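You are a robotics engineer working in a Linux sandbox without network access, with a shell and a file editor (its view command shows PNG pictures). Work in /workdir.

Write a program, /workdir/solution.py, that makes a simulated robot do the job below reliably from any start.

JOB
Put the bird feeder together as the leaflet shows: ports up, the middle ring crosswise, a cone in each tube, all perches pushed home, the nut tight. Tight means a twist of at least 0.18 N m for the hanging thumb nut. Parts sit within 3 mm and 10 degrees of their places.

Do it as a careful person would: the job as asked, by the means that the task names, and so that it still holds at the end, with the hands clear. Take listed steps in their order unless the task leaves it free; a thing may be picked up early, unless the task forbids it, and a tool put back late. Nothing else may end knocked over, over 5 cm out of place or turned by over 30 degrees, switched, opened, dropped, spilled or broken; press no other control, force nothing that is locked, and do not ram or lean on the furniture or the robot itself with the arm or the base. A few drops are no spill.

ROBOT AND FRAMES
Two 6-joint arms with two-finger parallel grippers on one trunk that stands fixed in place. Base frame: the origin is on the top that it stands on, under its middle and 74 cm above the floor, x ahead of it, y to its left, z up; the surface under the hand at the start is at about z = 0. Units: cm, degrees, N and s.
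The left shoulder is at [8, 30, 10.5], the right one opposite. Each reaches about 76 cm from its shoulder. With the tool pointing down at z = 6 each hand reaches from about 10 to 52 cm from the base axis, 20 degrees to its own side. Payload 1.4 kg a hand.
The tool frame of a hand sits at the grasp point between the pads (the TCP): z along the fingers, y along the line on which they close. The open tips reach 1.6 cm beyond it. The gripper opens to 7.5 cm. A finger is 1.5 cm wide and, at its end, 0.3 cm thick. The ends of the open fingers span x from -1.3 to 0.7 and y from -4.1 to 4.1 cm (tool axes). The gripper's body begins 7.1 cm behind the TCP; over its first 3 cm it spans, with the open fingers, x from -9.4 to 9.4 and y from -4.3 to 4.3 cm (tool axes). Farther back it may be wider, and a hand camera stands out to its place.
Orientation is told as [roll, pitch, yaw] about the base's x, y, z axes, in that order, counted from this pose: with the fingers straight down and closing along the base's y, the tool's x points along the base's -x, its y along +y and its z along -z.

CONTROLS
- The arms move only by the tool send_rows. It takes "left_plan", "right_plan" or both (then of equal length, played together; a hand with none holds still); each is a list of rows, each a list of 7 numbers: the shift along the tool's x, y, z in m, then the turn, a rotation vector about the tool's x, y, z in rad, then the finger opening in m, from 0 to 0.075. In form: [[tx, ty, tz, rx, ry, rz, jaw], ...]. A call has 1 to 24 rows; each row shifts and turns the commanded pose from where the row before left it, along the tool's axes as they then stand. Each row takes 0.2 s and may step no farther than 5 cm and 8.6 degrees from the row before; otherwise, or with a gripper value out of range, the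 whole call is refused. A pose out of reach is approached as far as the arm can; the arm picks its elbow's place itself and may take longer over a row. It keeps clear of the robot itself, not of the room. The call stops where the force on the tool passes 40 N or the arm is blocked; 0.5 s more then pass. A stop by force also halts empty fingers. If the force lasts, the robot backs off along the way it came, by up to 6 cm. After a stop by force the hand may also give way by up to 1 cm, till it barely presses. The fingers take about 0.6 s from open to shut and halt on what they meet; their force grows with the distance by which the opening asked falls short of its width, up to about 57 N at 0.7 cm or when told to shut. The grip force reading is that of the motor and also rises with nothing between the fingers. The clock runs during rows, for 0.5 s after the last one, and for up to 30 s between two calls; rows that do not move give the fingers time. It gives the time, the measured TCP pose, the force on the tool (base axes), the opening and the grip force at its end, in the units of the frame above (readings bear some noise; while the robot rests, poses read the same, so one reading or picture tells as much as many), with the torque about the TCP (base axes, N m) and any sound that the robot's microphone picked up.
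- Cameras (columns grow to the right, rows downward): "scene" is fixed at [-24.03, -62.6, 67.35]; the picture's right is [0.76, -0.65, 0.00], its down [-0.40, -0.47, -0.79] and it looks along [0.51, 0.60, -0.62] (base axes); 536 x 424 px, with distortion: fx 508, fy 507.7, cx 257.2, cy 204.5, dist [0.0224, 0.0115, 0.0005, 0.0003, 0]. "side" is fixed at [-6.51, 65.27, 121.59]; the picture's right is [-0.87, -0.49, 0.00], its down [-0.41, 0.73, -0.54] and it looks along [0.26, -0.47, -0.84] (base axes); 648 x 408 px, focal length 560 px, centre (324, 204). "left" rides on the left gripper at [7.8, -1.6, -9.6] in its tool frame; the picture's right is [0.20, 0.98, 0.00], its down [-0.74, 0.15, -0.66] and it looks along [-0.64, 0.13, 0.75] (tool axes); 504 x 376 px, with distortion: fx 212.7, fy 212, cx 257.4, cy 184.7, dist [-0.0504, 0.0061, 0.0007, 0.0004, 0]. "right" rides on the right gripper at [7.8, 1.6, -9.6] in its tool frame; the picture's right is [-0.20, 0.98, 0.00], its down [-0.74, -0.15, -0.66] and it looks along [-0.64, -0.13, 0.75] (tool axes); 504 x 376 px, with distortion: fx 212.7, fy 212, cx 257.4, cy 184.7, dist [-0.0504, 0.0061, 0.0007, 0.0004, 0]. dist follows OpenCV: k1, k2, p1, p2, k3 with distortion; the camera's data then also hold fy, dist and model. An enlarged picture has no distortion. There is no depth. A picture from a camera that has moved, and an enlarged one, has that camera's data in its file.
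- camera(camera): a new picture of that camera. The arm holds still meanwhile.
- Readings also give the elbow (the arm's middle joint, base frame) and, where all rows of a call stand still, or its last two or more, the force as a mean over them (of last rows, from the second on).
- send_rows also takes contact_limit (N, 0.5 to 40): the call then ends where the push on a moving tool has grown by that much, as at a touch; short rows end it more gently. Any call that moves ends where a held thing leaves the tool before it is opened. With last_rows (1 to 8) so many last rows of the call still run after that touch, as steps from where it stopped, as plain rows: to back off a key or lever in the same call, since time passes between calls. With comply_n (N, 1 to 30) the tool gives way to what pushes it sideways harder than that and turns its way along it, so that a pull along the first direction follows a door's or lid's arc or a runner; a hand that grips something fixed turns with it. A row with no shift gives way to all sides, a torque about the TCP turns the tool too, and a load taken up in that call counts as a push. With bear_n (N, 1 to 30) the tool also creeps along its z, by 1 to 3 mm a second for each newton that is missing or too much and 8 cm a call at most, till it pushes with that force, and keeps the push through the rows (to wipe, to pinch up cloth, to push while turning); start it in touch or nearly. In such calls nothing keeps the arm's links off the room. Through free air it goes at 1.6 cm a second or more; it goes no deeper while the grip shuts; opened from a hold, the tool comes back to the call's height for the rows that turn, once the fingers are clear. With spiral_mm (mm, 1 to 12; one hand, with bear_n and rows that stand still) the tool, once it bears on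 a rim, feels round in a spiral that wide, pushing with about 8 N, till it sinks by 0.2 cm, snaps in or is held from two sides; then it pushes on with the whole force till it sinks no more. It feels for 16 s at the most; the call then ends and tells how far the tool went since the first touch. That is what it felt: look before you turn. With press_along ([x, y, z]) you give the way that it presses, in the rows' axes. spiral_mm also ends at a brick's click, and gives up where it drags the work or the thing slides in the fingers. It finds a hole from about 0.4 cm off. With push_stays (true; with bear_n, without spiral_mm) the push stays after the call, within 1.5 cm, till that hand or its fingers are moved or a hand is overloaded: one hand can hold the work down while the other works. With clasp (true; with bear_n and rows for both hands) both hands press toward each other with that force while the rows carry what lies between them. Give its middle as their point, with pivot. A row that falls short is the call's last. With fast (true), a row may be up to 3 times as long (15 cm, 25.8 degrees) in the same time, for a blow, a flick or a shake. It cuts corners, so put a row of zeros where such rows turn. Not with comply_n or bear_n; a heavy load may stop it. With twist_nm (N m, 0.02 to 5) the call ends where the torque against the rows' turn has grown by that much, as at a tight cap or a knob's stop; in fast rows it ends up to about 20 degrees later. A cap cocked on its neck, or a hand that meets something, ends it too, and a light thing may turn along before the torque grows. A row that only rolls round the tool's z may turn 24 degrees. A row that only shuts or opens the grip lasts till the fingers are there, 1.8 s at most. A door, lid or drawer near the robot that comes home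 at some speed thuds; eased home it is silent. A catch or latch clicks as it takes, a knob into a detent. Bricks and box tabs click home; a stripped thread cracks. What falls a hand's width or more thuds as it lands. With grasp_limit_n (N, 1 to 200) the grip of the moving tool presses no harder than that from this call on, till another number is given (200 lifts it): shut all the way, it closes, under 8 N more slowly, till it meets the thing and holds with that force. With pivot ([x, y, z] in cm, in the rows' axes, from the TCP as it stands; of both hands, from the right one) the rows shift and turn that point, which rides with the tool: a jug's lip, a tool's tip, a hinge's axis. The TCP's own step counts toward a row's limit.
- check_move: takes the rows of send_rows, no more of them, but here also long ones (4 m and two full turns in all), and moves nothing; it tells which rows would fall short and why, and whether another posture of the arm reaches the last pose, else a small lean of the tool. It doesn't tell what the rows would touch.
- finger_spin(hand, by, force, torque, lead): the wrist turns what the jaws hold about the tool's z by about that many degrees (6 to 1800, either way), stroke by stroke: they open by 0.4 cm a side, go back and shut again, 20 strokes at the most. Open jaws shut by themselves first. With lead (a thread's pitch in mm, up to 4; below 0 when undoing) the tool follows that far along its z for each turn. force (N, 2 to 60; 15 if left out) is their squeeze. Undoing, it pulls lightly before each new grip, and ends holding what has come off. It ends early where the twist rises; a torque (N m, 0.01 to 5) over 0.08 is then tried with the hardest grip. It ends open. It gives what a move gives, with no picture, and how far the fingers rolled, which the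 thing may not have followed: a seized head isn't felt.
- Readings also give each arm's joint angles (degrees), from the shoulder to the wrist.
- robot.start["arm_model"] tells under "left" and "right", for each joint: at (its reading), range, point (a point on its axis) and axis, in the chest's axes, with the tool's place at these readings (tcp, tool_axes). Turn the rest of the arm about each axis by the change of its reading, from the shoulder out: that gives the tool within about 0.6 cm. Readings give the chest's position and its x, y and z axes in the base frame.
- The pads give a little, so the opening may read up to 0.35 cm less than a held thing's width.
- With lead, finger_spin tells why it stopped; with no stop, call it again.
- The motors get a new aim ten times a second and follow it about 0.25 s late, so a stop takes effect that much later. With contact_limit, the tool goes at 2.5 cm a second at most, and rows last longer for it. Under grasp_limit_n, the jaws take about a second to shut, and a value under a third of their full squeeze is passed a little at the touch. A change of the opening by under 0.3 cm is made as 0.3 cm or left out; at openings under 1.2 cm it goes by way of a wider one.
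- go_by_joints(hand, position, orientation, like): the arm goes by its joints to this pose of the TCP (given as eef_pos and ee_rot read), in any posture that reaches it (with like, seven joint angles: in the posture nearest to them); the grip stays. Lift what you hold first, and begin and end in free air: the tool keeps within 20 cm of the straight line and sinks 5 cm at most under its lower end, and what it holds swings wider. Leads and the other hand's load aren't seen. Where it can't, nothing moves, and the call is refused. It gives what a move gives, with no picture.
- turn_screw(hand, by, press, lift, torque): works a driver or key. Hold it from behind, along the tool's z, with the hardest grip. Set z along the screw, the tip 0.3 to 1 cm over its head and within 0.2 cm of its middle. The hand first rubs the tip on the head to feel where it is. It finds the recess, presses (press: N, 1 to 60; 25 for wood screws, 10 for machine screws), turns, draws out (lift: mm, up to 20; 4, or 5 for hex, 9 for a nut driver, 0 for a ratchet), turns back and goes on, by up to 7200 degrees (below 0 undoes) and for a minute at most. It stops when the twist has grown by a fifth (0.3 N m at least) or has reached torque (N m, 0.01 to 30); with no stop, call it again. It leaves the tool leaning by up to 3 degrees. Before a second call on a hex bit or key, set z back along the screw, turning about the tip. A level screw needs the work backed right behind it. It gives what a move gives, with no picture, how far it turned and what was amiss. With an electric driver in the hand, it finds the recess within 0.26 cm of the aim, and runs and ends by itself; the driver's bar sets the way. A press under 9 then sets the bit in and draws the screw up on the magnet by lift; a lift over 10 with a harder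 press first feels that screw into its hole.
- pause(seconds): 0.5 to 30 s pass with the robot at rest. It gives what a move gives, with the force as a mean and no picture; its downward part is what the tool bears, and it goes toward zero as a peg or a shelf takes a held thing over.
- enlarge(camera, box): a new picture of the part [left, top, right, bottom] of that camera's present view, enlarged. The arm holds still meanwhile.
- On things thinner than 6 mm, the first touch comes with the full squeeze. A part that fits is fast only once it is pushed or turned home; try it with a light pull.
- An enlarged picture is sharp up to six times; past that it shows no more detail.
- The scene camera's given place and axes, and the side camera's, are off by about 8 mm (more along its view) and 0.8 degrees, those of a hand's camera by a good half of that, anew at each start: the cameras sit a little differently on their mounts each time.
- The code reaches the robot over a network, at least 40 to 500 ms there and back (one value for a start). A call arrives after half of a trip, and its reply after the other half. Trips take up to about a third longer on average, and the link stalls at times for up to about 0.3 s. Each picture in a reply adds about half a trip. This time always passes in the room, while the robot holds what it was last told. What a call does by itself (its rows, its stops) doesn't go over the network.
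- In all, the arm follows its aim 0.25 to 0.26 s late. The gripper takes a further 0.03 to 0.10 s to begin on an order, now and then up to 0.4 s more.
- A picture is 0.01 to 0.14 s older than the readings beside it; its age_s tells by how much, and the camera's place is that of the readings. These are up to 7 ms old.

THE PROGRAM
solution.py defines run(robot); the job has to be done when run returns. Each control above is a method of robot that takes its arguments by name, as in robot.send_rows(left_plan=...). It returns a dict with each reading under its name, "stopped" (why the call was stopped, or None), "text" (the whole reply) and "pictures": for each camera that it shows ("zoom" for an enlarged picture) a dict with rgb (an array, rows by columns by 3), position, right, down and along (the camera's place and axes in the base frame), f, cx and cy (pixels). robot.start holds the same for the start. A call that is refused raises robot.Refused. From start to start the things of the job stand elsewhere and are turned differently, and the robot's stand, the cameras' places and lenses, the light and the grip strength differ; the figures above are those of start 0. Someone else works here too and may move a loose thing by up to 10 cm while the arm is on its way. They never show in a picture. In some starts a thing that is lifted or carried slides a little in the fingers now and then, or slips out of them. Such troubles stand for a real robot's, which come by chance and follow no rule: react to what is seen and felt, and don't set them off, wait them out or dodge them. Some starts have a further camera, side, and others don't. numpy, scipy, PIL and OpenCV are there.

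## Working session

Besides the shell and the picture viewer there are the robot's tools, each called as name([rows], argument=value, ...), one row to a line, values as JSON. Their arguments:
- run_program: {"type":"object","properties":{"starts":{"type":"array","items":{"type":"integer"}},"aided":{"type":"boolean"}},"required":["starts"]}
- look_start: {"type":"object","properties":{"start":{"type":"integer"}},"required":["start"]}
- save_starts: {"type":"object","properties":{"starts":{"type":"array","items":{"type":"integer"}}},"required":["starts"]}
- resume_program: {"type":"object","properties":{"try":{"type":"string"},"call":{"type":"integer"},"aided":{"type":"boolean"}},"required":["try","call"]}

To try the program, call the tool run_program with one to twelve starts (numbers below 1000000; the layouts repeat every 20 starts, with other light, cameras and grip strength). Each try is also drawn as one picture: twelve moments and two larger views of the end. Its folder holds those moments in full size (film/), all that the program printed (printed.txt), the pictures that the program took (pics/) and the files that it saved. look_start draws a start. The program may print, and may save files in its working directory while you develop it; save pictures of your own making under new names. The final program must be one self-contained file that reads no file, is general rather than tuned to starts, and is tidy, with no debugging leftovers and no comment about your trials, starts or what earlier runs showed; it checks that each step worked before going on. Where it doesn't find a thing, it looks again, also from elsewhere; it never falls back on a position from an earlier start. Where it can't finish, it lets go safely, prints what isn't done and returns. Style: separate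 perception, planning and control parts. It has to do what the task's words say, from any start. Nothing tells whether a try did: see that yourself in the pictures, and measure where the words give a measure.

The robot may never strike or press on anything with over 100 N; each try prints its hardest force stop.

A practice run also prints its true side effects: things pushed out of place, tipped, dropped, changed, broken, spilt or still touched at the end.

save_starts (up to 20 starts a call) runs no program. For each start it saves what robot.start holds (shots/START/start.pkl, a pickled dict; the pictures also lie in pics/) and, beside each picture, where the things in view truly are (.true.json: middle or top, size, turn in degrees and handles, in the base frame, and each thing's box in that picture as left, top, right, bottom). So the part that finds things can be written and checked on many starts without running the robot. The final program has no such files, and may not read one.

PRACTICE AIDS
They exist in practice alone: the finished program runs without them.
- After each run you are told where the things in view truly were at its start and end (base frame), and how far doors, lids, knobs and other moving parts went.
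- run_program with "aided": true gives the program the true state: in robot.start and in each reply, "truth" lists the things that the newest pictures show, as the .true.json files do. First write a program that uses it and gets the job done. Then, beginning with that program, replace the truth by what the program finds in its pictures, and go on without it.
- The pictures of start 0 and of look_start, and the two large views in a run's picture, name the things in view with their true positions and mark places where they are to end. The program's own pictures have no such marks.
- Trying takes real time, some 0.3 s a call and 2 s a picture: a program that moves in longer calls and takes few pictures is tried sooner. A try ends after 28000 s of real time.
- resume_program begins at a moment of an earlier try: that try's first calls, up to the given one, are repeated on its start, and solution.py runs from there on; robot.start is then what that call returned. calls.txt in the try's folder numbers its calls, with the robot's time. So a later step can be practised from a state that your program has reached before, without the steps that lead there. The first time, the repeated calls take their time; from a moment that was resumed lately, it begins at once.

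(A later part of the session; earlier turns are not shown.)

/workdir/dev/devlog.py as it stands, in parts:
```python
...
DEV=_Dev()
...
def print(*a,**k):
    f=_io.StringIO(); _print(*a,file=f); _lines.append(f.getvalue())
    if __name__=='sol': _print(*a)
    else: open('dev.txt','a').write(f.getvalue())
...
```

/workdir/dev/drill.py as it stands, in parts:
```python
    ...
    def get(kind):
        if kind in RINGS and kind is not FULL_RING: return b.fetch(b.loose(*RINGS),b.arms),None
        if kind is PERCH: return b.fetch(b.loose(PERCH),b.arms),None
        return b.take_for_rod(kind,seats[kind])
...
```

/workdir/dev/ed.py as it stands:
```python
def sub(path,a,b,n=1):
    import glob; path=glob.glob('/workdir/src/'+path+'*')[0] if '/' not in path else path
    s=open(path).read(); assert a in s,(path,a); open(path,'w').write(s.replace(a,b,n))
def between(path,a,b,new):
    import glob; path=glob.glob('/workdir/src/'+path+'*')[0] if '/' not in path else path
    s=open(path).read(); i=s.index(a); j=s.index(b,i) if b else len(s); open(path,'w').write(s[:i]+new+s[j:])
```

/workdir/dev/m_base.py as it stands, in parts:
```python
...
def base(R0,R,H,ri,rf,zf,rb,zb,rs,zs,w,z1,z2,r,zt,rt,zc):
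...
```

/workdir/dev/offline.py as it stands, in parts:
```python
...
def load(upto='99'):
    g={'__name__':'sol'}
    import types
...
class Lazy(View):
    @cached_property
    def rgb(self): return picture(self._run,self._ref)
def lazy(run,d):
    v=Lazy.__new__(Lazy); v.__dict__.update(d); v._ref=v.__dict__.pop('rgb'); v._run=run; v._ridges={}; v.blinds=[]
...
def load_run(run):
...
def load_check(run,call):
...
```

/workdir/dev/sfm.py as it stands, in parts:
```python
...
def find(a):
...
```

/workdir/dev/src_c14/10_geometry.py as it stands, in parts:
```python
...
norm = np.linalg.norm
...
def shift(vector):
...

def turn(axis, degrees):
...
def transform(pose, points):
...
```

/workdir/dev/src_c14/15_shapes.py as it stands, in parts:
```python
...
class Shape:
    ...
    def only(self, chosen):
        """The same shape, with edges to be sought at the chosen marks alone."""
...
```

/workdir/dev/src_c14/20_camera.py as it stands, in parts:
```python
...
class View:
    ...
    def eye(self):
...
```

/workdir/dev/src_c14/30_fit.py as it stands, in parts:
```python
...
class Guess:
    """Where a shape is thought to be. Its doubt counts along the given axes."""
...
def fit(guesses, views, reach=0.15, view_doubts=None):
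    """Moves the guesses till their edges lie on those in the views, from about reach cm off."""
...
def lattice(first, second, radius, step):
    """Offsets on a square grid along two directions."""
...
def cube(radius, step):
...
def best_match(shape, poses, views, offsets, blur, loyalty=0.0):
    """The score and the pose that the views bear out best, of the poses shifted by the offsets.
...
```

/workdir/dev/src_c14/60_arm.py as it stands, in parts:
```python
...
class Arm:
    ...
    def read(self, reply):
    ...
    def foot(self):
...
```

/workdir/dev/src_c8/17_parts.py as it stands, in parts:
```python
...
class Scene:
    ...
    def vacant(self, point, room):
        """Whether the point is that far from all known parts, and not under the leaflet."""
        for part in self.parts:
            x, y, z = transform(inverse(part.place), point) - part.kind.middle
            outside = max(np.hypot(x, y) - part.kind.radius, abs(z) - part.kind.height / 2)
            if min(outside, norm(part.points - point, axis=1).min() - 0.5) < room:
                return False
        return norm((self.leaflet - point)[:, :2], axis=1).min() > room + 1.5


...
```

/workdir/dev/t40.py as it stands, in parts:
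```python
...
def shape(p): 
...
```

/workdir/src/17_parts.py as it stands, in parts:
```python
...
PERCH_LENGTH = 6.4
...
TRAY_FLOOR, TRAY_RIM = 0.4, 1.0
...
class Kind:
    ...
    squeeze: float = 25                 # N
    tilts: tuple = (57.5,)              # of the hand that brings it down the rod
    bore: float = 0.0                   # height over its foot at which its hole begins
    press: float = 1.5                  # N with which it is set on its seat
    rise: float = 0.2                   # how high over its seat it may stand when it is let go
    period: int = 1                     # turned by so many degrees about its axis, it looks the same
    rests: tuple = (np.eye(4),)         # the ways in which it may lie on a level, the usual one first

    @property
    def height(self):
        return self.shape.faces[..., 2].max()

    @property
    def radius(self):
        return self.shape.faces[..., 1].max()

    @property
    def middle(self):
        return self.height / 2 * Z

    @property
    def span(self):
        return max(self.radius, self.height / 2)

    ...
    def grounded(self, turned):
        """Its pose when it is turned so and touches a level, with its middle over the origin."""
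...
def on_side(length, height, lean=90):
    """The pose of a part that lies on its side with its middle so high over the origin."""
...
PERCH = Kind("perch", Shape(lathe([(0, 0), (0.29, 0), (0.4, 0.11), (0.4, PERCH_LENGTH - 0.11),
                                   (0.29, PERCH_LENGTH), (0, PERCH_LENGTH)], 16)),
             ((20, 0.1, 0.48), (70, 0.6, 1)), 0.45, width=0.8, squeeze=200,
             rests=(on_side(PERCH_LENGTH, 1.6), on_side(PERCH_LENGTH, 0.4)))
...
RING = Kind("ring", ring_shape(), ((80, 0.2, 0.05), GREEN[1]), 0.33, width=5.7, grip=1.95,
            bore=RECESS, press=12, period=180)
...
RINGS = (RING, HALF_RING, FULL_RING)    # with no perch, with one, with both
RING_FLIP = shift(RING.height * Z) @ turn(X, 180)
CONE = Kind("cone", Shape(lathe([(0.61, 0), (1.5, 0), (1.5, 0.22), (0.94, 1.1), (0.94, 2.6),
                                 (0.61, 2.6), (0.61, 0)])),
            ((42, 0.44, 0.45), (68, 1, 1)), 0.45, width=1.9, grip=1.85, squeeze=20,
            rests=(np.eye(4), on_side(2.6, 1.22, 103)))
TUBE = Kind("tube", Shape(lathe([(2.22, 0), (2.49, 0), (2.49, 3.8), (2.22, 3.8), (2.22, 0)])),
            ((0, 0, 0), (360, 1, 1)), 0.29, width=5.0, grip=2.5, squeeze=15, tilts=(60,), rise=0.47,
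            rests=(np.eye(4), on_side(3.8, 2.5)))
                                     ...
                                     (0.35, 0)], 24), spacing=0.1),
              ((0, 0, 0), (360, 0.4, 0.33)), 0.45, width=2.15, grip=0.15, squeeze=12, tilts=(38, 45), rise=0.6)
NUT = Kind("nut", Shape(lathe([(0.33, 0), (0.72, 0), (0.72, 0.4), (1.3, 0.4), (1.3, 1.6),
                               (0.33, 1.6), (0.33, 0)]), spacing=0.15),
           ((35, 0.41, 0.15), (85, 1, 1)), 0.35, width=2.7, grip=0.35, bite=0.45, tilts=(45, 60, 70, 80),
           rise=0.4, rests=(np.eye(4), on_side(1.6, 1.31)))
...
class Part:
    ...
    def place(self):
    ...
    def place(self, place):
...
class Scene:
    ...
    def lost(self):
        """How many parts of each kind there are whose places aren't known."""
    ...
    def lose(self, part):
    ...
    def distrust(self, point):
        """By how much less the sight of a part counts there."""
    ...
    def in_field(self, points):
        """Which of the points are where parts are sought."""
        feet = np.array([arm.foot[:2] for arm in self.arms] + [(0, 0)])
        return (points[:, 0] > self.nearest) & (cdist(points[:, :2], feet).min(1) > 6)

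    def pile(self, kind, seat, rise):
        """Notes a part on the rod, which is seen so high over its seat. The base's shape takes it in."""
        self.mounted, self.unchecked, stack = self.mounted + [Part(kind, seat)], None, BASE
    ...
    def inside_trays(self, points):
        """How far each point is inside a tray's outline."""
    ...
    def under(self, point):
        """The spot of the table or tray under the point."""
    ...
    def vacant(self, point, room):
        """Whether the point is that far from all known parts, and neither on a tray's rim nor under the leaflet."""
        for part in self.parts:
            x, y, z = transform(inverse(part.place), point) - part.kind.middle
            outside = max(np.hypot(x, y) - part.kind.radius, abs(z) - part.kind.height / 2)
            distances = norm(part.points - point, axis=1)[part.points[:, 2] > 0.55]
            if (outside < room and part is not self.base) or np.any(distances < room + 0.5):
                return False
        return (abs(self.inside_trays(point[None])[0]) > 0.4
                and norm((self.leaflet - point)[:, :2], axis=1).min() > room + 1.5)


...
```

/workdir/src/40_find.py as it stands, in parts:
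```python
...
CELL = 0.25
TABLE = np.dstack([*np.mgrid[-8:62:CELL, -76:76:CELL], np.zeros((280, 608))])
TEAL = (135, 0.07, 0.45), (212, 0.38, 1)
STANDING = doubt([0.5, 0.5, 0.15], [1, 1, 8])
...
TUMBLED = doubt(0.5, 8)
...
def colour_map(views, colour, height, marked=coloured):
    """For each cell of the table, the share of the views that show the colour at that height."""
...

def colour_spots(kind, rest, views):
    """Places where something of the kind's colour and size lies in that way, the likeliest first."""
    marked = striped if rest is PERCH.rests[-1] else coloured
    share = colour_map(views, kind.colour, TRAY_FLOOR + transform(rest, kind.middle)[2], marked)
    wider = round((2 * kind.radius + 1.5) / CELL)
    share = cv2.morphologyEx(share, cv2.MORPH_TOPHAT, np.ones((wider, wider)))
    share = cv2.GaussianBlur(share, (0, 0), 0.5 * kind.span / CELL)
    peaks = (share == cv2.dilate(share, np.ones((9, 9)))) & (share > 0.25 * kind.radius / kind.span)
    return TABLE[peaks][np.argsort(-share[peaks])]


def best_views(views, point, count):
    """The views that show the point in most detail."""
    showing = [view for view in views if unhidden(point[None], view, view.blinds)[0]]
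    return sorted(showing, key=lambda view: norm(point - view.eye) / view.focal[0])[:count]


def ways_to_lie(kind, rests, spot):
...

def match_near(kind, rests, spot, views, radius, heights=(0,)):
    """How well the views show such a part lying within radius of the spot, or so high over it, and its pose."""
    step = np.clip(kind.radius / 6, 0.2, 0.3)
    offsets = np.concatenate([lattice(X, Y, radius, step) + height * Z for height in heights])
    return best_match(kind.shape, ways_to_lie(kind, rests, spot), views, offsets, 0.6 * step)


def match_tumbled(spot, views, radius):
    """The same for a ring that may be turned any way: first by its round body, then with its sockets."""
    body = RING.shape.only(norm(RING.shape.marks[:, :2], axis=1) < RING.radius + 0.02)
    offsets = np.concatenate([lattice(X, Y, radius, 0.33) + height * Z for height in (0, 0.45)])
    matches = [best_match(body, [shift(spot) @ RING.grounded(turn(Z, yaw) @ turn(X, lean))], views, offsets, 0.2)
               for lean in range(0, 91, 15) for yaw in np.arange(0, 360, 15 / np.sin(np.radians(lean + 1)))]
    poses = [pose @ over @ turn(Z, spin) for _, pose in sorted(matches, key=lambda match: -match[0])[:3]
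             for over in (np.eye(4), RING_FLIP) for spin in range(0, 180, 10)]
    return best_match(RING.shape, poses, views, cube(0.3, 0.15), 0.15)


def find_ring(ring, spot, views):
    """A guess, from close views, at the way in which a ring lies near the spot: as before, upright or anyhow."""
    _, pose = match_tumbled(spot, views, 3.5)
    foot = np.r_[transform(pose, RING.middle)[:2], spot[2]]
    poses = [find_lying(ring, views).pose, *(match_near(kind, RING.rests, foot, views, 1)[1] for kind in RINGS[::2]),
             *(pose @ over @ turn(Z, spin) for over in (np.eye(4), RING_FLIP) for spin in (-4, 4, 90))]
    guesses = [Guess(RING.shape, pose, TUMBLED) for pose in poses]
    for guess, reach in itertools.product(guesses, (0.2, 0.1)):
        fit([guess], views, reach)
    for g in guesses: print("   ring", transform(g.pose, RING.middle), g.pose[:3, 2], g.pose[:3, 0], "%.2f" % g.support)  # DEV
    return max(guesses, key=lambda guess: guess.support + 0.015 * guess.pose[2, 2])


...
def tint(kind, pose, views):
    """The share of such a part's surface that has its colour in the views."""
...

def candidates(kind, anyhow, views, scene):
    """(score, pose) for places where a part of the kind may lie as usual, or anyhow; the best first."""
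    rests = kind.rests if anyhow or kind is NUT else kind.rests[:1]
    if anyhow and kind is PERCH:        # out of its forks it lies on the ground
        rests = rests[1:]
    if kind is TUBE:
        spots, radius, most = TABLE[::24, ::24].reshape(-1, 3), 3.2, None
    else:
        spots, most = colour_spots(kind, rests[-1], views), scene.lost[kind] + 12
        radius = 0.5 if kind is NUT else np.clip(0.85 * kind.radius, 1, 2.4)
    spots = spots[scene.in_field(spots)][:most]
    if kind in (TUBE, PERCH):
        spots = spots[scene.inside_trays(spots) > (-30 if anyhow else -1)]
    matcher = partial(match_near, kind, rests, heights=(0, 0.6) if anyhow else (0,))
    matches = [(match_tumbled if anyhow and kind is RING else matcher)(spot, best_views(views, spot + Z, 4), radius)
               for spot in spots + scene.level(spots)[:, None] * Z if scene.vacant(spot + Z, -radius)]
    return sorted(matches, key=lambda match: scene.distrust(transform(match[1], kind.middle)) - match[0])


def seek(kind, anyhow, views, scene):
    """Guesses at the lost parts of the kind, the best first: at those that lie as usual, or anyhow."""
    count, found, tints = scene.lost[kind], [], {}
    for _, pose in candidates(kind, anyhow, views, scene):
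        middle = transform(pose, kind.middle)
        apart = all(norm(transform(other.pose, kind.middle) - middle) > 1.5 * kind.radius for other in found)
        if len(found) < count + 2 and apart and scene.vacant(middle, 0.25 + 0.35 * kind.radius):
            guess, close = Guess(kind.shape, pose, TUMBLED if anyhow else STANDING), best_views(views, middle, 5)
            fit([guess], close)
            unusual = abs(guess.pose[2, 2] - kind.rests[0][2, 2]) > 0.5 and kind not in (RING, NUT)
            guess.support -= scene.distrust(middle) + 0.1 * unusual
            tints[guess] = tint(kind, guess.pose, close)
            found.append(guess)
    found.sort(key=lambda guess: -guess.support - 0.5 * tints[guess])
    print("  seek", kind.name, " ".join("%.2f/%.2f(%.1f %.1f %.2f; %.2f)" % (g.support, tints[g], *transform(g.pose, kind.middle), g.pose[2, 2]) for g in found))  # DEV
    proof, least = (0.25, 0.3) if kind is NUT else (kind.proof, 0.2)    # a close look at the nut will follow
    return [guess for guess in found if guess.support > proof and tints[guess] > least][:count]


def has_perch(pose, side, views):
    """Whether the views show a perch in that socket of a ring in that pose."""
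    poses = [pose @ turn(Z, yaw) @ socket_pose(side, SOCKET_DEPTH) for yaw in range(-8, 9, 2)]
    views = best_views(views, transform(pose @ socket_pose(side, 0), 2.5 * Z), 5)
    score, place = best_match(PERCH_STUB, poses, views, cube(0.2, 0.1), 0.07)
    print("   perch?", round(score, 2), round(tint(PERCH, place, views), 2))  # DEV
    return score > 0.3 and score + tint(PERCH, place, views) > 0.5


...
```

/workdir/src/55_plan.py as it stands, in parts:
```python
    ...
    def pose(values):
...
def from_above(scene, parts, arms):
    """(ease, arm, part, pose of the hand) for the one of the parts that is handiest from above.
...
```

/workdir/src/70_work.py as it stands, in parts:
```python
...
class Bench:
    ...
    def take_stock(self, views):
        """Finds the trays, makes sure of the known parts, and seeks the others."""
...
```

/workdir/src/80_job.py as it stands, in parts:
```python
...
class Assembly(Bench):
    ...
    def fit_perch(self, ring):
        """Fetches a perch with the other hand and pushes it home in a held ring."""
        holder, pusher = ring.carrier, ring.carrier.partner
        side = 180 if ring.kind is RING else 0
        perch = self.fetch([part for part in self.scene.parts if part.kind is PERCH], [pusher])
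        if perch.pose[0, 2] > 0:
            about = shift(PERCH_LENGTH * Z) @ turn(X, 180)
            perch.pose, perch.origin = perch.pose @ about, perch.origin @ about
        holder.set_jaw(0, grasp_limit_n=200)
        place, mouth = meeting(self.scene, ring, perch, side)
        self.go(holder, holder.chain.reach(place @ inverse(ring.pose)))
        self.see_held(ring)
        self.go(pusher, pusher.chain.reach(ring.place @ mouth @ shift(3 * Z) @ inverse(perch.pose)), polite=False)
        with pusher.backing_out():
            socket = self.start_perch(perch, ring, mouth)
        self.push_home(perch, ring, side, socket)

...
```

View /workdir/dev/m.png

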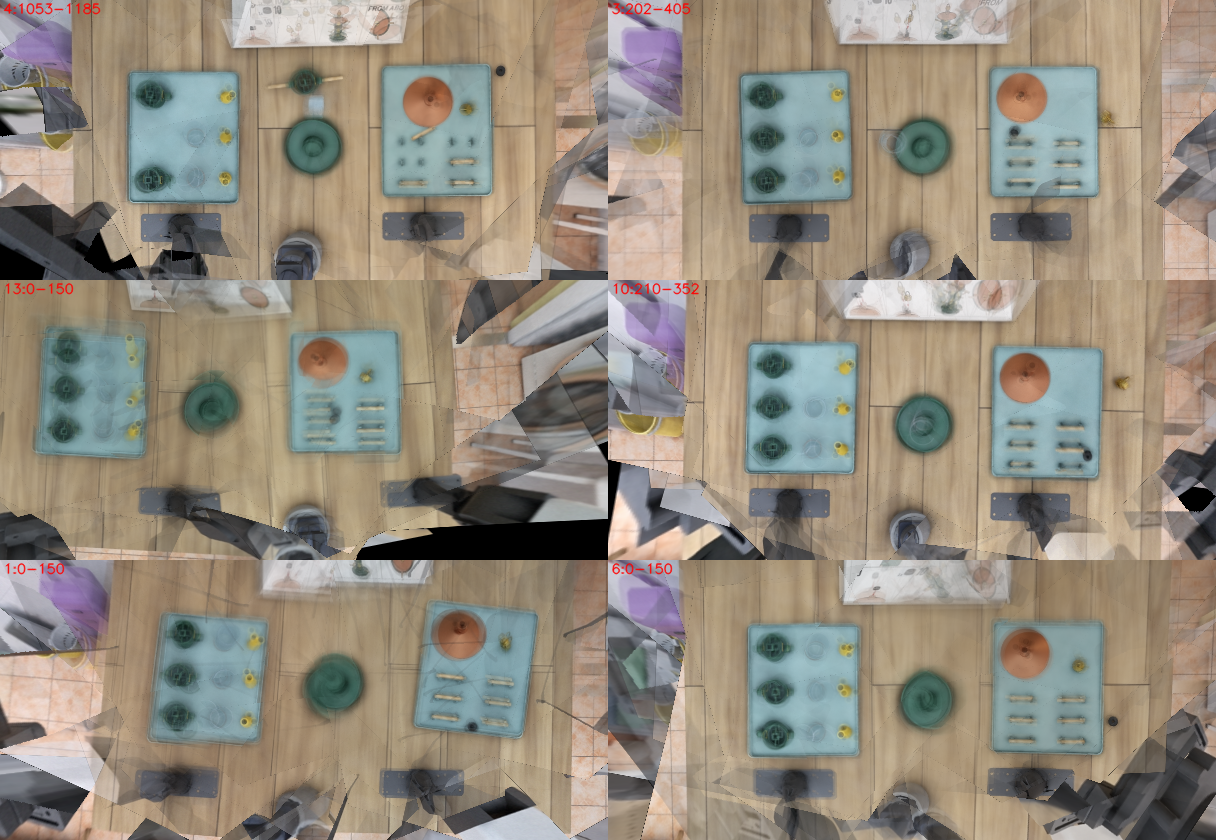

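```bash
cd /workdir/dev; cat > t151.py <<'E'
from offline import *
for run,chk,a,b,P in (('042_start4',1053,1053,1185,(36.3,-3.8,2.5)),('042_start3',None,202,330,(27,5,2.5)),('041_start170',None,0,0,None)):
    L=load_run('/workdir/runs/'+run) if run[:3]=='042' else None
    if L is None: continue
    print(run,[(k,v[0]) for k,v in L['checks'].items()])
    job=load_check(run+'/',chk or a); sc=job.scene
    V=[v for v in L['views'] if a<=v.call<=b and v.h!='fixed' and v.focal[0]<230]; P=np.array(P,float)
    print(len(V),sc.vacant(P,1.1),sc.base.middle)
    for n in (4,6,8):
        vs=best_views(V,P,n); s,p=match_near(TUBE,TUBE.rests,sc.under(P),vs,3.2,(0,.6)); g=Guess(TUBE.shape,p,TUMBLED); fit([g],vs)
        print(n,round(s,2),transform(p,TUBE.middle),p[:3,2],'fit',round(g.support,2),transform(g.pose,TUBE.middle),g.pose[:3,2],sc.vacant(transform(p,TUBE.middle),1.1))
E
python3 t151.py; grep -h "NOW\|DROP" ../runs/042_start{3,10,1}/dev.txt
```

```text
042_start4 [(169, 'ready'), (189, 'dropped perch'), (376, 'trouble'), (470, 'trouble'), (690, 'dropped ring'), (1053, 'dropped tube')]
DROP at [32.38  9.33 19.23]
   NOW clear seed tube [27.3, 5.1, 2.9] 53.0 147
DROP at end [25.06 -2.22 30.83]
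   NOW clear seed tube [25.8, -1.5, 4.4] 139.0 8
DROP at end [30.95 -9.49 28.11]
DROP at end [30.86 -9.16 28.84]
DROP at [27.62 -2.52 26.98]
   NOW clear seed tube [-126.0, 14.9, -71.5] -2.0 90Traceback (most recent call last):
  File "/workdir/dev/t151.py", line 6, in <module>
    job=load_check(run+'/',chk or a); sc=job.scene
  File "/workdir/dev/offline.py", line 60, in load_check
    L=pickle.load(open(glob.glob(f'/workdir/runs/{run}*')[0]+'/log.pkl','rb')); G=sys.modules['sol'].__dict__
                  ~~~~^^^^^^^^^^^^^^^^^^^^^^^^^^^^^^^^^^^^^^^^^^^^^^^^^^^^^^^
FileNotFoundError: [Errno 2] No such file or directory: '/workdir/runs/042_start4/film/log.pkl'
```

```bash
cd /workdir/dev; sed -i "s#L=pickle.load(open(glob.glob(f'/workdir/runs/{run}\*')\[0\]+'/log.pkl','rb'))#L=pickle.load(open(sorted(glob.glob(f'/workdir/runs/{run}*'))[0]+'/log.pkl','rb'))#" offline.py; sed -i "s#load_check(run+'/',#load_check(run,#" t151.py; python3 t151.py
```

```text
042_start4 [(169, 'ready'), (189, 'dropped perch'), (376, 'trouble'), (470, 'trouble'), (690, 'dropped ring'), (1053, 'dropped tube')]
35 True [25.27 -2.26 12.35]
4 0.48 [35.7 -3.2  2.5] [0. 1. 0.] fit 0.7 [35.66 -3.19  2.71] [0.03 1.   0.02] True
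6 0.48 [35.7 -3.2  2.5] [0. 1. 0.] fit 0.69 [35.66 -3.19  2.54] [0.03 1.   0.01] True
8 0.45 [35.7 -3.2  2.5] [0. 1. 0.] fit 0.65 [35.69 -3.21  2.61] [0.03 1.   0.02] True
042_start3 [(178, 'ready'), (202, 'dropped tube')]
35 False [24.87 -2.41 12.35]
4 0.36 [26.7  5.3  1.9] [0. 0. 1.] fit 0.32 [26.68  5.37  1.72] [-0.01 -0.02  1.  ] False
6 0.42 [26.7  5.3  1.9] [0. 0. 1.] fit 0.36 [26.69  5.4   1.78] [ 0.01 -0.03  1.  ] False
8 0.38 [26.4  5.9  2.5] [0. 0. 1.] fit 0.43 [26.33  6.    2.53] [0.04 0.04 1.  ] True
```

```bash
cd /workdir/dev; ls -d ../runs/04[012]*/views.bin | wc -l; df -h /workdir | tail -1; cat > t152.py <<'E'
"list the drop cases with the views of the search that follows"
from offline import *
import re
cases=[]
for d in sorted(glob.glob('/workdir/runs/042_start*')):
    L=load_run(d); txt=open(d+'/dev.txt').read()
    for call,(label,_) in L['checks'].items():
        if not label.startswith('dropped'): continue
        block=[]
        for v in L['views']:
            if v.call<=call or v.h=='fixed': continue
            if v.focal[0]<230: block.append(v)
            elif len(block)>=18: break
        seg=txt[txt.index('== call %d '%call):]; seg=seg[:(seg.find('DROP')%(len(seg)+1))]
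        now=re.findall(r'NOW (.*)',seg); res=re.findall(r'RESULT (\S+)',seg)
        cases.append((d.split('/')[-1],call,label[8:],[v.index for v in block],now,res))
        print(d[-7:],call,label[8:],len(block),block and (block[0].call,block[-1].call),now[:2],res)
pickle.dump(cases,open('drops.pkl','wb'))
E
python3 t152.py; grep -n "^== \|^!!" ../runs/041_start170/dev.txt | cut -c1-100 | sed -n 8,40p
```

```text
24
/dev/vda        252G   11G   71G  13% /
_start0 199 nut 40 (200, 333) [] ['nut:199:0']
_start0 408 washer 43 (420, 545) [] []
_start1 265 nut 39 (286, 398) [] ['nut:265:0']
_start1 477 washer 38 (478, 615) [] ['washer:477:0']
_start1 683 tube 36 (696, 816) ['clear seed tube [-126.0, 14.9, -71.5] -2.0 90'] []
start10 210 tube 33 (231, 348) ['clear seed tube [25.8, -1.5, 4.4] 139.0 8'] []
start12 347 ring 36 (367, 494) ['port ring [27.7, 7.3, 1.6] -155.0 2', 'wooden perch [22.2, 4.8, 0.9] -156.0 62'] ['ring:347:0']
start12 552 perch 38 (553, 691) ['wooden perch [31.4, -29.1, 0.8] 1.0 9'] []
start13 218 cone 34 (219, 340) ['yellow seed cone [57.8, 49.2, 1.3] 91.0 0'] ['cone:218:0']
start13 406 perch 29 (407, 520) ['wooden perch [24.9, -11.9, 0.8] -5.0 47'] ['perch:406:0']
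start13 560 tube 28 (572, 680) ['clear seed tube [23.9, 49.7, 2.3] -93.0 0'] ['tube:560:0']
start13 863 ring 34 (876, 978) ['wooden perch [40.7, 33.2, 1.0] 133.0 73', 'wooden perch [48.9, 24.3, 0.9] 132.0 68'] ['ring:863:0']
start13 1045 nut 36 (1059, 1174) [] ['nut:1045:0']
start13 1261 perch 34 (1263, 1378) ['wooden perch [31.0, 6.4, 0.4] -112.0 42'] []
start14 209 nut 37 (229, 345) [] ['nut:209:0']
start14 397 perch 35 (409, 541) ['wooden perch [19.5, -42.3, 0.8] -79.0 74'] []
start19 198 cone 35 (199, 331) ['yellow seed cone [38.7, 17.4, 1.7] -93.0 0'] ['cone:198:0']
start19 375 ring 36 (387, 511) ['port ring [32.0, 19.5, 1.9] 68.0 0', 'yellow seed cone [24.6, 19.2, 1.7] -87.0 0'] ['ring:375:0']
start19 560 perch 40 (575, 707) ['wooden perch [21.8, -26.2, 1.7] -87.0 38'] []
_start2 219 perch 39 (240, 357) ['wooden perch [33.1, 20.1, 0.8] 46.0 114'] ['perch:219:0']
_start2 420 perch 37 (431, 558) ['wooden perch [30.5, 19.0, 0.8] 146.0 114'] ['perch:420:0']
_start2 603 washer 89 (604, 935) [] []
_start3 202 tube 52 (203, 386) ['clear seed tube [27.3, 5.1, 2.9] 53.0 147'] []
_start4 189 perch 34 (190, 322) ['wooden perch [29.0, -30.0, 0.8] 118.0 81'] ['perch:189:0']
_start4 690 ring 35 (706, 819) ['wooden perch [41.5, 4.5, 1.9] -138.0 33', 'port ring [37.0, 0.4, 1.5] 42.0 180'] ['ring:690:0']
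_start4 1053 tube 35 (1065, 1180) ['clear seed tube [36.3, -3.8, 2.5] -1.0 90'] []
_start6 192 perch 33 (193, 336) ['wooden perch [24.8, -33.2, 0.8] -41.0 31'] ['perch:192:0']
_start6 379 washer 31 (391, 498) ['copper hood [37.9, -28.0, 2.2] -90.0 0'] []
_start9 213 cone 33 (214, 343) ['yellow seed cone [45.8, -3.6, 1.3] 83.0 0'] ['cone:213:0']
_start9 395 perch 39 (411, 534) ['wooden perch [26.7, 17.2, 0.8] 61.0 169'] ['perch:395:0']
_start9 583 ring 36 (593, 722) ['clear seed tube [38.9, 19.3, 2.3] -66.0 0', 'port ring [50.4, 17.3, 2.1] -98.0 167'] []
263:== call 859 step4 t=1294 real 2644
287:== call 918 step5 t=1373 real 2818
357:== call 1101 step6 t=1702 real 3614
377:== call 1155 step7 t=1771 real 3746
398:!! 1216 the tube and the rod aren't to be seen together
399:== call 1216 trouble t=1866 real 3930
402:!! 1225 the right arm was stopped: stopped in row 1 (right hand): the held thing left the tool; 
403:== call 1225 trouble t=1880 real 3953
439:!! 1428 the tube isn't where it was
440:== call 1428 trouble t=2190 real 4495
498:== call 1685 step8 t=2557 real 5024
502:!! 1694 the left arm was stopped: stopped in row 3 (left hand): the force on the tool passed its
503:== call 1694 trouble t=2580 real 5054
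513:!! 1736 the left arm was stopped: stopped in row 3 (left hand): the force on the tool passed its
514:== call 1736 trouble t=2639 real 5137
524:!! 1778 the left arm was stopped: stopped in row 3 (left hand): the force on the tool passed its
525:== call 1778 trouble t=2718 real 5251
535:!! 1821 the left arm was stopped: stopped in row 3 (left hand): the force on the tool passed its
536:== call 1821 trouble t=2794 real 5360
546:!! 1863 the left arm was stopped: stopped in row 3 (left hand): the force on the tool passed its
547:== call 1863 trouble t=2861 real 5451
557:!! 1897 the left arm was stopped: stopped in row 3 (left hand): the force on the tool passed its
558:== call 1897 trouble t=2913 real 5512
559:!! GAVE UP the left arm was stopped: stopped in row 3 (left hand): the force on the tool passed 
```

```bash
cd /workdir; cp -r src dev/src_c15; cd dev; cat ed.py; cat > e40.py <<'E'
from ed import *
sub('17','''        feet = np.array([arm.foot[:2] for arm in self.arms] + [(0, 0)])
        return (points[:, 0] > self.nearest) & (cdist(points[:, :2], feet).min(1) > 6)
''','''        feet = np.array([arm.foot[:2] for arm in self.arms] + [(0, 0)])
        middle = np.mean(self.trays, (0, 1)) if len(self.trays) == 2 else self.base.middle
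        return ((points[:, 0] > self.nearest) & (np.abs(points[:, 1] - middle[1]) < 55)
                & (cdist(points[:, :2], feet).min(1) > 6))
''')
sub('17','''squeeze=12, tilts=(38, 45), rise=0.6)''','''squeeze=12, tilts=(38, 45), rise=0.6,
              rests=(np.eye(4), on_side(0.8, 1.1)))''')
sub('17','''RING_FLIP = shift(RING.height * Z) @ turn(X, 180)
''','')
sub('17','''    @cached_property
    def points(self):
        return np.r_[self.shape''','''    @property
    def flip(self):
        """The change of pose that turns it end for end."""
        return shift(self.height * Z) @ turn(X, 180)

    @cached_property
    def points(self):
        return np.r_[self.shape''')
sub('17','''        """Whether the point is that far from all known parts, and neither on a tray's rim nor under the leaflet."""''','''        """Whether the point is that far from all known parts and from the leaflet."""''')
sub('17','''        return (abs(self.inside_trays(point[None])[0]) > 0.4
                and norm((self.leaflet - point)[:, :2], axis=1).min() > room + 1.5)''','''        return norm((self.leaflet - point)[:, :2], axis=1).min() > room + 1.5''')
sub('55','RING_FLIP','RING.flip')
sub('80','''            about = shift(PERCH_LENGTH * Z) @ turn(X, 180)
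            perch.pose, perch.origin = perch.pose @ about, perch.origin @ about''','''            perch.pose, perch.origin = perch.pose @ PERCH.flip, perch.origin @ PERCH.flip''')
between('40','def colour_spots','def best_views','''def colour_spots(kind, rest, views):
    """Places where something of the kind's colour and size lies in that way, the likeliest first."""
    marked = striped if rest is PERCH.rests[-1] else coloured
    colour = TEAL if kind is TUBE else kind.colour      # on the wood, a clear tube looks much like a tray
    share = colour_map(views, colour, TRAY_FLOOR + transform(rest, kind.middle)[2], marked)
    wider = round((2 * kind.radius + 1.5) / CELL)
    share = cv2.morphologyEx(share, cv2.MORPH_TOPHAT, np.ones((wider, wider)))
    share = cv2.GaussianBlur(share, (0, 0), 0.5 * kind.span / CELL)
    peaks = (share == cv2.dilate(share, np.ones((9, 9)))) & (share > 0.25 * kind.radius / kind.span)
    return TABLE[peaks][np.argsort(-share[peaks])]


''')
between('40','def match_tumbled','def find_ring','''def match_tumbled(kind, spot, views, radius):
    """The same for a part that may be turned any way: first by its round body, then with all that it has."""
    body = kind.shape.only(norm(kind.shape.marks[:, :2], axis=1) < kind.radius + 0.02)
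    offsets = np.concatenate([lattice(X, Y, radius, 0.33) + height * Z for height in (0, 0.45)])
    step = 15 if kind.span > 2 else 22.5
    leans = np.arange(60 * (kind is PERCH), 170 if kind in (CONE, NUT) else 91, step)
    matches = [best_match(body, [shift(spot) @ kind.grounded(turn(Z, yaw) @ turn(X, lean))], views, offsets, 0.2)
               for lean in leans for yaw in np.arange(0, 360, step / np.sin(np.radians(lean + 1)))]
    poses = [pose @ over @ turn(Z, spin) for _, pose in sorted(matches, key=lambda match: -match[0])[:3]
             for over in (np.eye(4), kind.flip) for spin in range(0, kind.period, 10)]
    return best_match(kind.shape, poses, views, cube(0.3, 0.15), 0.15)


''')
sub('40','match_tumbled(spot, views, 3.5)','match_tumbled(RING, spot, views, 3.5)')
sub('40','RING_FLIP','RING.flip')
between('40','def candidates','def has_perch','''def candidates(kind, anyhow, views, scene):
    """Poses in which a part of the kind may lie as usual, or anyhow; the likeliest first."""
    rests = kind.rests if anyhow or kind is NUT or kind is PERCH and scene.forks else kind.rests[:1]
    spots = colour_spots(kind, kind.rests[-(anyhow or kind is NUT)], views)
    spots = [spot for spot in spots[scene.in_field(spots)] if scene.vacant(spot + Z, -0.4)][:scene.lost[kind] + 12]
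    radius = {NUT: 0.5, TUBE: 3.2}.get(kind, np.clip(0.85 * kind.radius, 1, 2.4))
    likely = spots[:3]
    if kind is TUBE:
        spots = TABLE[::24, ::24].reshape(-1, 3)
        spots = spots[scene.in_field(spots)]
    if kind in (TUBE, PERCH):
        spots = [spot for spot in spots if scene.inside_trays(spot[None]) > (-30 if anyhow else -1)]

    def ranked(matches):
        middles = [transform(pose, kind.middle) for _, pose in matches]
        merits = [score - scene.distrust(middle) - (not scene.vacant(middle, 0.25 + 0.2 * kind.radius))
                  - (kind is PERCH and abs(scene.inside_trays(middle[None])[0]) < 0.4)     # a rim looks like a perch
                  for (score, _), middle in zip(matches, middles)]
        return [matches[index] for index in np.argsort(merits)[::-1] if merits[index] > 0]

    matches = ranked([match_near(kind, rests, scene.under(spot), best_views(views, spot + Z, 4), radius, anyhow)
                      for spot in spots])
    for spot in likely + [transform(pose, kind.middle) for _, pose in matches[:5]] if anyhow else ():
        score, pose = match_tumbled(kind, scene.under(spot), best_views(views, spot + Z, 4), min(radius, 2.4))
        matches.append((0.9 * score, pose))
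    return [pose for _, pose in ranked(matches)]


def seek(kind, anyhow, views, scene):
    """Guesses at the lost parts of the kind, the best first: at those that lie as usual, or anyhow."""
    count, found, tints = scene.lost[kind], [], {}
    for pose in candidates(kind, anyhow, views, scene):
        middle = transform(pose, kind.middle)
        apart = all(norm(transform(other.pose, kind.middle) - middle) > 1.5 * kind.radius for other in found)
        if len(found) < count + 2 and apart:
            guess, close = Guess(kind.shape, pose, TUMBLED if anyhow else STANDING), best_views(views, middle, 5)
            fit([guess], close)
            unusual = abs(guess.pose[2, 2] - kind.rests[0][2, 2]) > 0.5 and kind not in (RING, NUT)
            guess.support -= scene.distrust(middle) + 0.1 * unusual
            tints[guess] = tint(kind, guess.pose, close)
            found.append(guess)
    found.sort(key=lambda guess: -guess.support - 0.5 * tints[guess])
    print("  seek", kind.name, " ".join("%.2f/%.2f(%.1f %.1f %.2f; %.2f)" % (g.support, tints[g], *transform(g.pose, kind.middle), g.pose[2, 2]) for g in found))  # DEV
    proof, least = (0.25, 0.3) if kind is NUT else (kind.proof, 0.2)    # a close look at the nut will follow
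    return [guess for guess in found if guess.support > proof and tints[guess] > least][:count]


''')
between('40','def match_near','def match_tumbled','''def match_near(kind, rests, spot, views, radius, raised=False):
    """How well the views show such a part lying within radius of the spot, maybe raised a little, and its pose."""
    step = np.clip(kind.radius / 6, 0.2, 0.3)
    offsets = np.concatenate([lattice(X, Y, radius, step) + height * Z for height in (0, 0.6)[:1 + raised]])
    return best_match(kind.shape, ways_to_lie(kind, rests, spot), views, offsets, 0.6 * step)


''')
E
PYTHONPATH=.:$PYTHONPATH python3 e40.py; cat > t153.py <<'E'
"benchmark: seek after each drop. t153.py PART/PARTS [kind]"
from offline import *
cases=pickle.load(open('drops.pkl','rb'))
L=load_run('/workdir/runs/041_start170'); cases.append(('041_start170',1225,'tube',[v.index for v in L['views'] if 1260<v.call<1420 and v.h!='fixed' and v.focal[0]<230],['propped'],[]))
i,n=map(int,sys.argv[1].split('/')); cases=[c for c in cases if len(sys.argv)<3 or c[2] in sys.argv[2:]]
for run,call,name,idx,now,res in cases[i::n]:
    L=load_run('/workdir/runs/'+run); job=load_check(run,call); sc=job.scene; V=[L['views'][k] for k in idx[:38]]
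    sc.__dict__.setdefault('nearest',9); sc.__dict__.setdefault('refuted',[])
    for p in list(sc.parts):
        if p.carrier: sc.lose(p)
    print('##',run[3:],call,name,now[:3],res,[k.name for k in sc.lost.elements()]); t=time.time(); old=list(sc.parts)
    job.take_stock(V)
    for p in sc.parts:
        if p not in old: print('   ->',p.kind.name,p.middle,p.place[:3,2],'ease %.2f'%from_above(sc,[p],job.arms)[0])
    print('   t=%d'%(time.time()-t),flush=True)
E
export OMP_NUM_THREADS=1; (python3 t153.py 0/2 tube washer > o1.txt 2>&1 & python3 t153.py 1/2 tube washer > o2.txt 2>&1; wait); cat o1.txt o2.txt | grep -v "lying\|perch?" | cut -c1-220
```

```text
def sub(path,a,b,n=1):
    import glob; path=glob.glob('/workdir/src/'+path+'*')[0] if '/' not in path else path
    s=open(path).read(); assert a in s,(path,a); open(path,'w').write(s.replace(a,b,n))
def between(path,a,b,new):
    import glob; path=glob.glob('/workdir/src/'+path+'*')[0] if '/' not in path else path
    s=open(path).read(); i=s.index(a); j=s.index(b,i) if b else len(s); open(path,'w').write(s[:i]+new+s[j:])
## _start0 408 washer [] [] ['washer']
  seek washer 0.28/0.10(30.9 -37.9 0.81; 1.00)
  seek washer 
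   lost ['washer']
   t=11
## _start1 683 tube ['clear seed tube [-126.0, 14.9, -71.5] -2.0 90'] [] ['tube']
  seek tube 0.18/1.00(38.7 -60.1 2.06; 1.00) 0.15/1.00(25.0 -48.8 2.25; 1.00) 0.15/1.00(25.8 -35.8 2.40; 1.00)
  seek tube 0.26/0.99(12.3 -64.6 2.28; 0.49) 0.23/1.00(16.1 -48.4 2.15; -0.01) -0.10/0.00(9.4 35.6 3.10; 0.00)
   lost ['tube']
   t=101
## _start13 560 tube ['clear seed tube [23.9, 49.7, 2.3] -93.0 0'] ['tube:560:0'] ['tube']
  seek tube 0.51/1.00(22.9 49.6 2.12; 1.00) 0.19/1.00(18.9 63.6 1.89; 1.00) 0.16/1.00(26.2 -6.1 2.29; 1.00)
   lost []
   -> tube [22.94 49.55  2.3 ] [0. 0. 1.] ease 1.00
   t=14
## _start3 202 tube ['clear seed tube [27.3, 5.1, 2.9] 53.0 147'] [] ['ring', 'ring', 'tube']
  seek ring 0.61/0.96(37.3 36.3 1.86; 1.00) 0.58/0.94(17.3 35.7 1.91; 1.00) 0.14/0.12(14.9 -22.3 1.87; 1.00)
  seek tube 0.40/1.00(35.2 -48.8 2.26; 1.00) 0.26/1.00(39.8 -48.8 2.25; 1.00) 0.18/1.00(14.8 -21.6 2.31; 1.00)
   lost []
   -> ring [37.32 36.27  1.9 ] [0. 0. 1.] ease 0.91
   -> ring [17.28 35.73  1.9 ] [0. 0. 1.] ease 0.29
   -> tube [ 35.19 -49.34   1.9 ] [0. 0. 1.] ease 0.86
   t=14
## _start6 379 washer ['copper hood [37.9, -28.0, 2.2] -90.0 0'] [] ['washer']
  seek washer 0.75/0.84(30.2 -45.7 1.02; 1.00)
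   lost []
   -> washer [ 30.15 -45.26   0.8 ] [0. 0. 1.] ease 0.18
   t=7
## _start1 477 washer [] ['washer:477:0'] ['washer']
  seek washer 0.72/0.67(37.5 17.0 0.77; 1.00) 0.39/0.17(33.9 -35.0 0.86; 1.00) 0.32/0.14(28.9 -34.7 0.99; 1.00)
   lost []
   -> washer [37.45 17.02  0.8 ] [0. 0. 1.] ease 0.40
   t=9
## _start10 210 tube ['clear seed tube [25.8, -1.5, 4.4] 139.0 8'] [] ['tube']
  seek tube 0.23/1.00(15.9 15.7 2.05; 1.00) 0.21/1.00(28.3 15.2 1.83; 1.00) 0.11/1.00(31.0 -22.5 2.44; 1.00)
  seek tube 0.35/1.00(27.7 -18.2 2.74; -0.07) 0.27/1.00(28.5 -22.0 2.94; -0.05) 0.16/1.00(15.7 25.0 2.67; 0.02)
   lost []
   -> tube [ 27.72 -17.62   2.5 ] [0.02 1.   0.  ] ease 0.99
   t=106
## _start2 603 washer [] [] ['washer']
  seek washer 0.39/0.67(19.4 -10.0 0.60; 1.00) 0.29/0.20(10.0 20.2 0.32; 1.00) 0.21/0.14(29.4 -8.7 0.45; 1.00)
  seek washer 0.62/0.94(19.2 -10.0 1.20; 0.00) 0.17/0.93(11.2 -33.7 1.07; 0.06) 0.18/0.56(10.9 23.5 0.77; 0.36)
   lost []
   -> washer [19.25 -9.99  1.1 ] [ 0.49 -0.87  0.  ] ease 0.00
   t=13
## _start4 1053 tube ['clear seed tube [36.3, -3.8, 2.5] -1.0 90'] [] ['tube']
  seek tube 0.24/1.00(15.8 -44.7 2.17; 1.00) 0.20/1.00(18.4 -39.4 2.24; 1.00) 0.18/1.00(39.8 41.0 1.74; 1.00)
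  seek tube 0.57/1.00(35.6 -3.1 2.65; -0.01) 0.27/1.00(11.2 -40.3 2.39; 0.02) 0.21/1.00(30.9 -18.3 2.68; 0.03)
   lost []
   -> tube [35.63 -3.15  2.5 ] [-0.03 -1.    0.  ] ease 0.00
   t=101
## _start170 1225 tube ['propped'] [] ['tube']
  seek tube 0.24/1.00(16.3 35.5 2.13; 1.00) 0.19/1.00(16.6 15.2 1.96; 1.00) 0.17/1.00(48.4 23.8 2.35; 1.00)
  seek tube 0.37/1.00(16.2 35.5 3.33; -0.31) 0.20/1.00(39.7 -19.2 2.51; -0.03) 0.16/1.00(24.0 -18.9 2.85; 0.01)
   lost []
   -> tube [16.15 35.47  3.33] [ 0.95 -0.07 -0.31] ease 0.10
   t=108
```

```bash
cd /workdir/dev; sed -n 1,32p ../runs/042_start3/dev.txt | cut -c1-260; grep -c "lost \[\]" ../runs/04[012]*/dev.txt | tr '\n' ' '; for d in ../runs/04[012]*; do echo -n "$d "; grep -m1 "   lost" $d/dev.txt; done | grep -v "lost \[\]"
```

```text
dish 0.90265906
   align scene 0.43 [-0.25  1.    0.  ]
   align side 0.61 [ 0.25 -1.25  0.  ]
cal 153 0.042 [0.06 0.01 0.02 0.02 0.04 0.04] 
   [-0.56  0.24 -0.62  0.82 -2.15  1.23] [ 0.26 -0.82  0.17] [ 0.17 -0.07  0.04] [-0.67  0.8  -0.05] 
   [ 0.57  0.16 -0.47  0.35 -0.04 -1.42] [-0.42 -0.14  0.43] [ 0.24  0.01 -0.01] [-0.62  0.24  0.03]
dish 0.86270016
  base [24.94 -2.58  0.04] 0.64
leaflet 1889 1817 [50.02 -5.64 -0.  ] [ 0.5  -0.    0.87] -13.361570097525194 18.389276301108815
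  seek roof 0.83/0.91(37.2 -27.5 1.91; 1.00)
  seek ring 
  seek cone 0.74/0.57(37.9 18.6 1.44; 1.00) 0.78/0.41(17.9 18.1 1.55; 1.00) 0.73/0.45(27.9 18.4 1.56; 1.00) 0.34/0.39(32.3 -49.1 1.28; 1.00)
  seek perch 0.89/0.84(25.9 -39.4 1.91; -0.00) 0.88/0.79(20.9 -39.5 1.88; 0.00) 0.87/0.81(25.8 -26.9 1.91; 0.00) 0.86/0.80(15.9 -39.5 1.87; 0.00) 0.87/0.78(20.8 -27.0 1.83; -0.00) 0.85/0.61(15.8 -27.0 1.99; 0.02)
  seek nut 0.56/0.86(32.2 -48.7 1.33; -0.01)
  seek washer 0.75/0.88(28.6 -25.6 0.67; 1.00) 0.34/0.67(17.2 39.1 0.61; 1.00) 0.33/0.64(27.5 39.3 0.57; 1.00)
  seek tube 0.55/1.00(17.7 25.5 2.13; 1.00) 0.52/1.00(27.7 25.8 2.24; 1.00) 0.47/1.00(37.8 26.1 2.15; 1.00) 0.29/1.00(18.1 35.1 2.22; 1.00) 0.29/1.00(27.4 35.0 2.32; 1.00)
  seek ring 0.56/0.90(27.4 36.0 1.93; 1.00)
   perch? 0.04 0.0
   perch? 0.02 0.09
level [-0.19 -0.  ] -0.03 [ 0.11 -0.14 -0.1  -0.06 -0.02  0.02 -0.03  0.02 -0.06 -0.07  0.07  0.15 -0.01 -0.09  0.06  0.    0.15]
   lost ['ring', 'ring']
   align scene 0.17 [0.25 0.75 0.  ]
   align side 0.52 [0.5  0.75 0.  ]
   climb lookout [0.7 0.7 0.7 0.7] [  5.   7.   1. -15.  44.   1.  25.  24.]
   climb lookout [0.7 0.7 0.7 0.7] [ -4.   5.   3.  12.  45.  11. -15.  32.]
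   climb lookout [0.7  0.7  0.7  0.63] [  1.   5.  -4. -15.  37.  -9.   1.  26.]
   climb lookout [0.7  0.7  0.7  0.57] [  1.  -2.  -0.   8.  35.  -2. -24.  27.]
   stack [-0.03  0.16  0.08 -0.05  0.02  0.04] 0.64
   yaw [24.87 -2.41  0.08] 0.64 [(-35, 0.5), (0, 0.73), (0, 0.73), (0, 0.73), (0, 0.73), (1, 0.73)]
== call 178 ready t=215 real 531
   ways 37 0.98 left -54
   handiest left 0.64 -54
../runs/040_start155/dev.txt:2 ../runs/040_start156/dev.txt:5 ../runs/040_start157/dev.txt:3 ../runs/040_start158/dev.txt:2 ../runs/040_start159/dev.txt:1 ../runs/040_start160/dev.txt:4 ../runs/040_start161/dev.txt:2 ../runs/040_start162/dev.txt:2 ../runs/040_start163/dev.txt:2 ../runs/040_start164/dev.txt:3 ../runs/040_start165/dev.txt:1 ../runs/040_start166/dev.txt:5 ../runs/041_start167/dev.txt:1 ../runs/041_start168/dev.txt:1 ../runs/041_start169/dev.txt:1 ../runs/041_start170/dev.txt:4 ../runs/041_start171/dev.txt:1 ../runs/041_start172/dev.txt:2 ../runs/041_start173/dev.txt:1 ../runs/041_start174/dev.txt:1 ../runs/041_start175/dev.txt:1 ../runs/041_start176/dev.txt:2 ../runs/041_start177/dev.txt:1 ../runs/041_start178/dev.txt:1 ../runs/042_start0/dev.txt:3 ../runs/042_start1/dev.txt:4 ../runs/042_start10/dev.txt:2 ../runs/042_start12/dev.txt:3 ../runs/042_start13/dev.txt:7 ../runs/042_start14/dev.txt:3 ../runs/042_start19/dev.txt:4 ../runs/042_start2/dev.txt:4 ../runs/042_start3/dev.txt:1 ../runs/042_start4/dev.txt:5 ../runs/042_start6/dev.txt:3 ../runs/042_start9/dev.txt:5 ../runs/040_start166    lost ['washer']
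../runs/042_start3    lost ['ring', 'ring']
```

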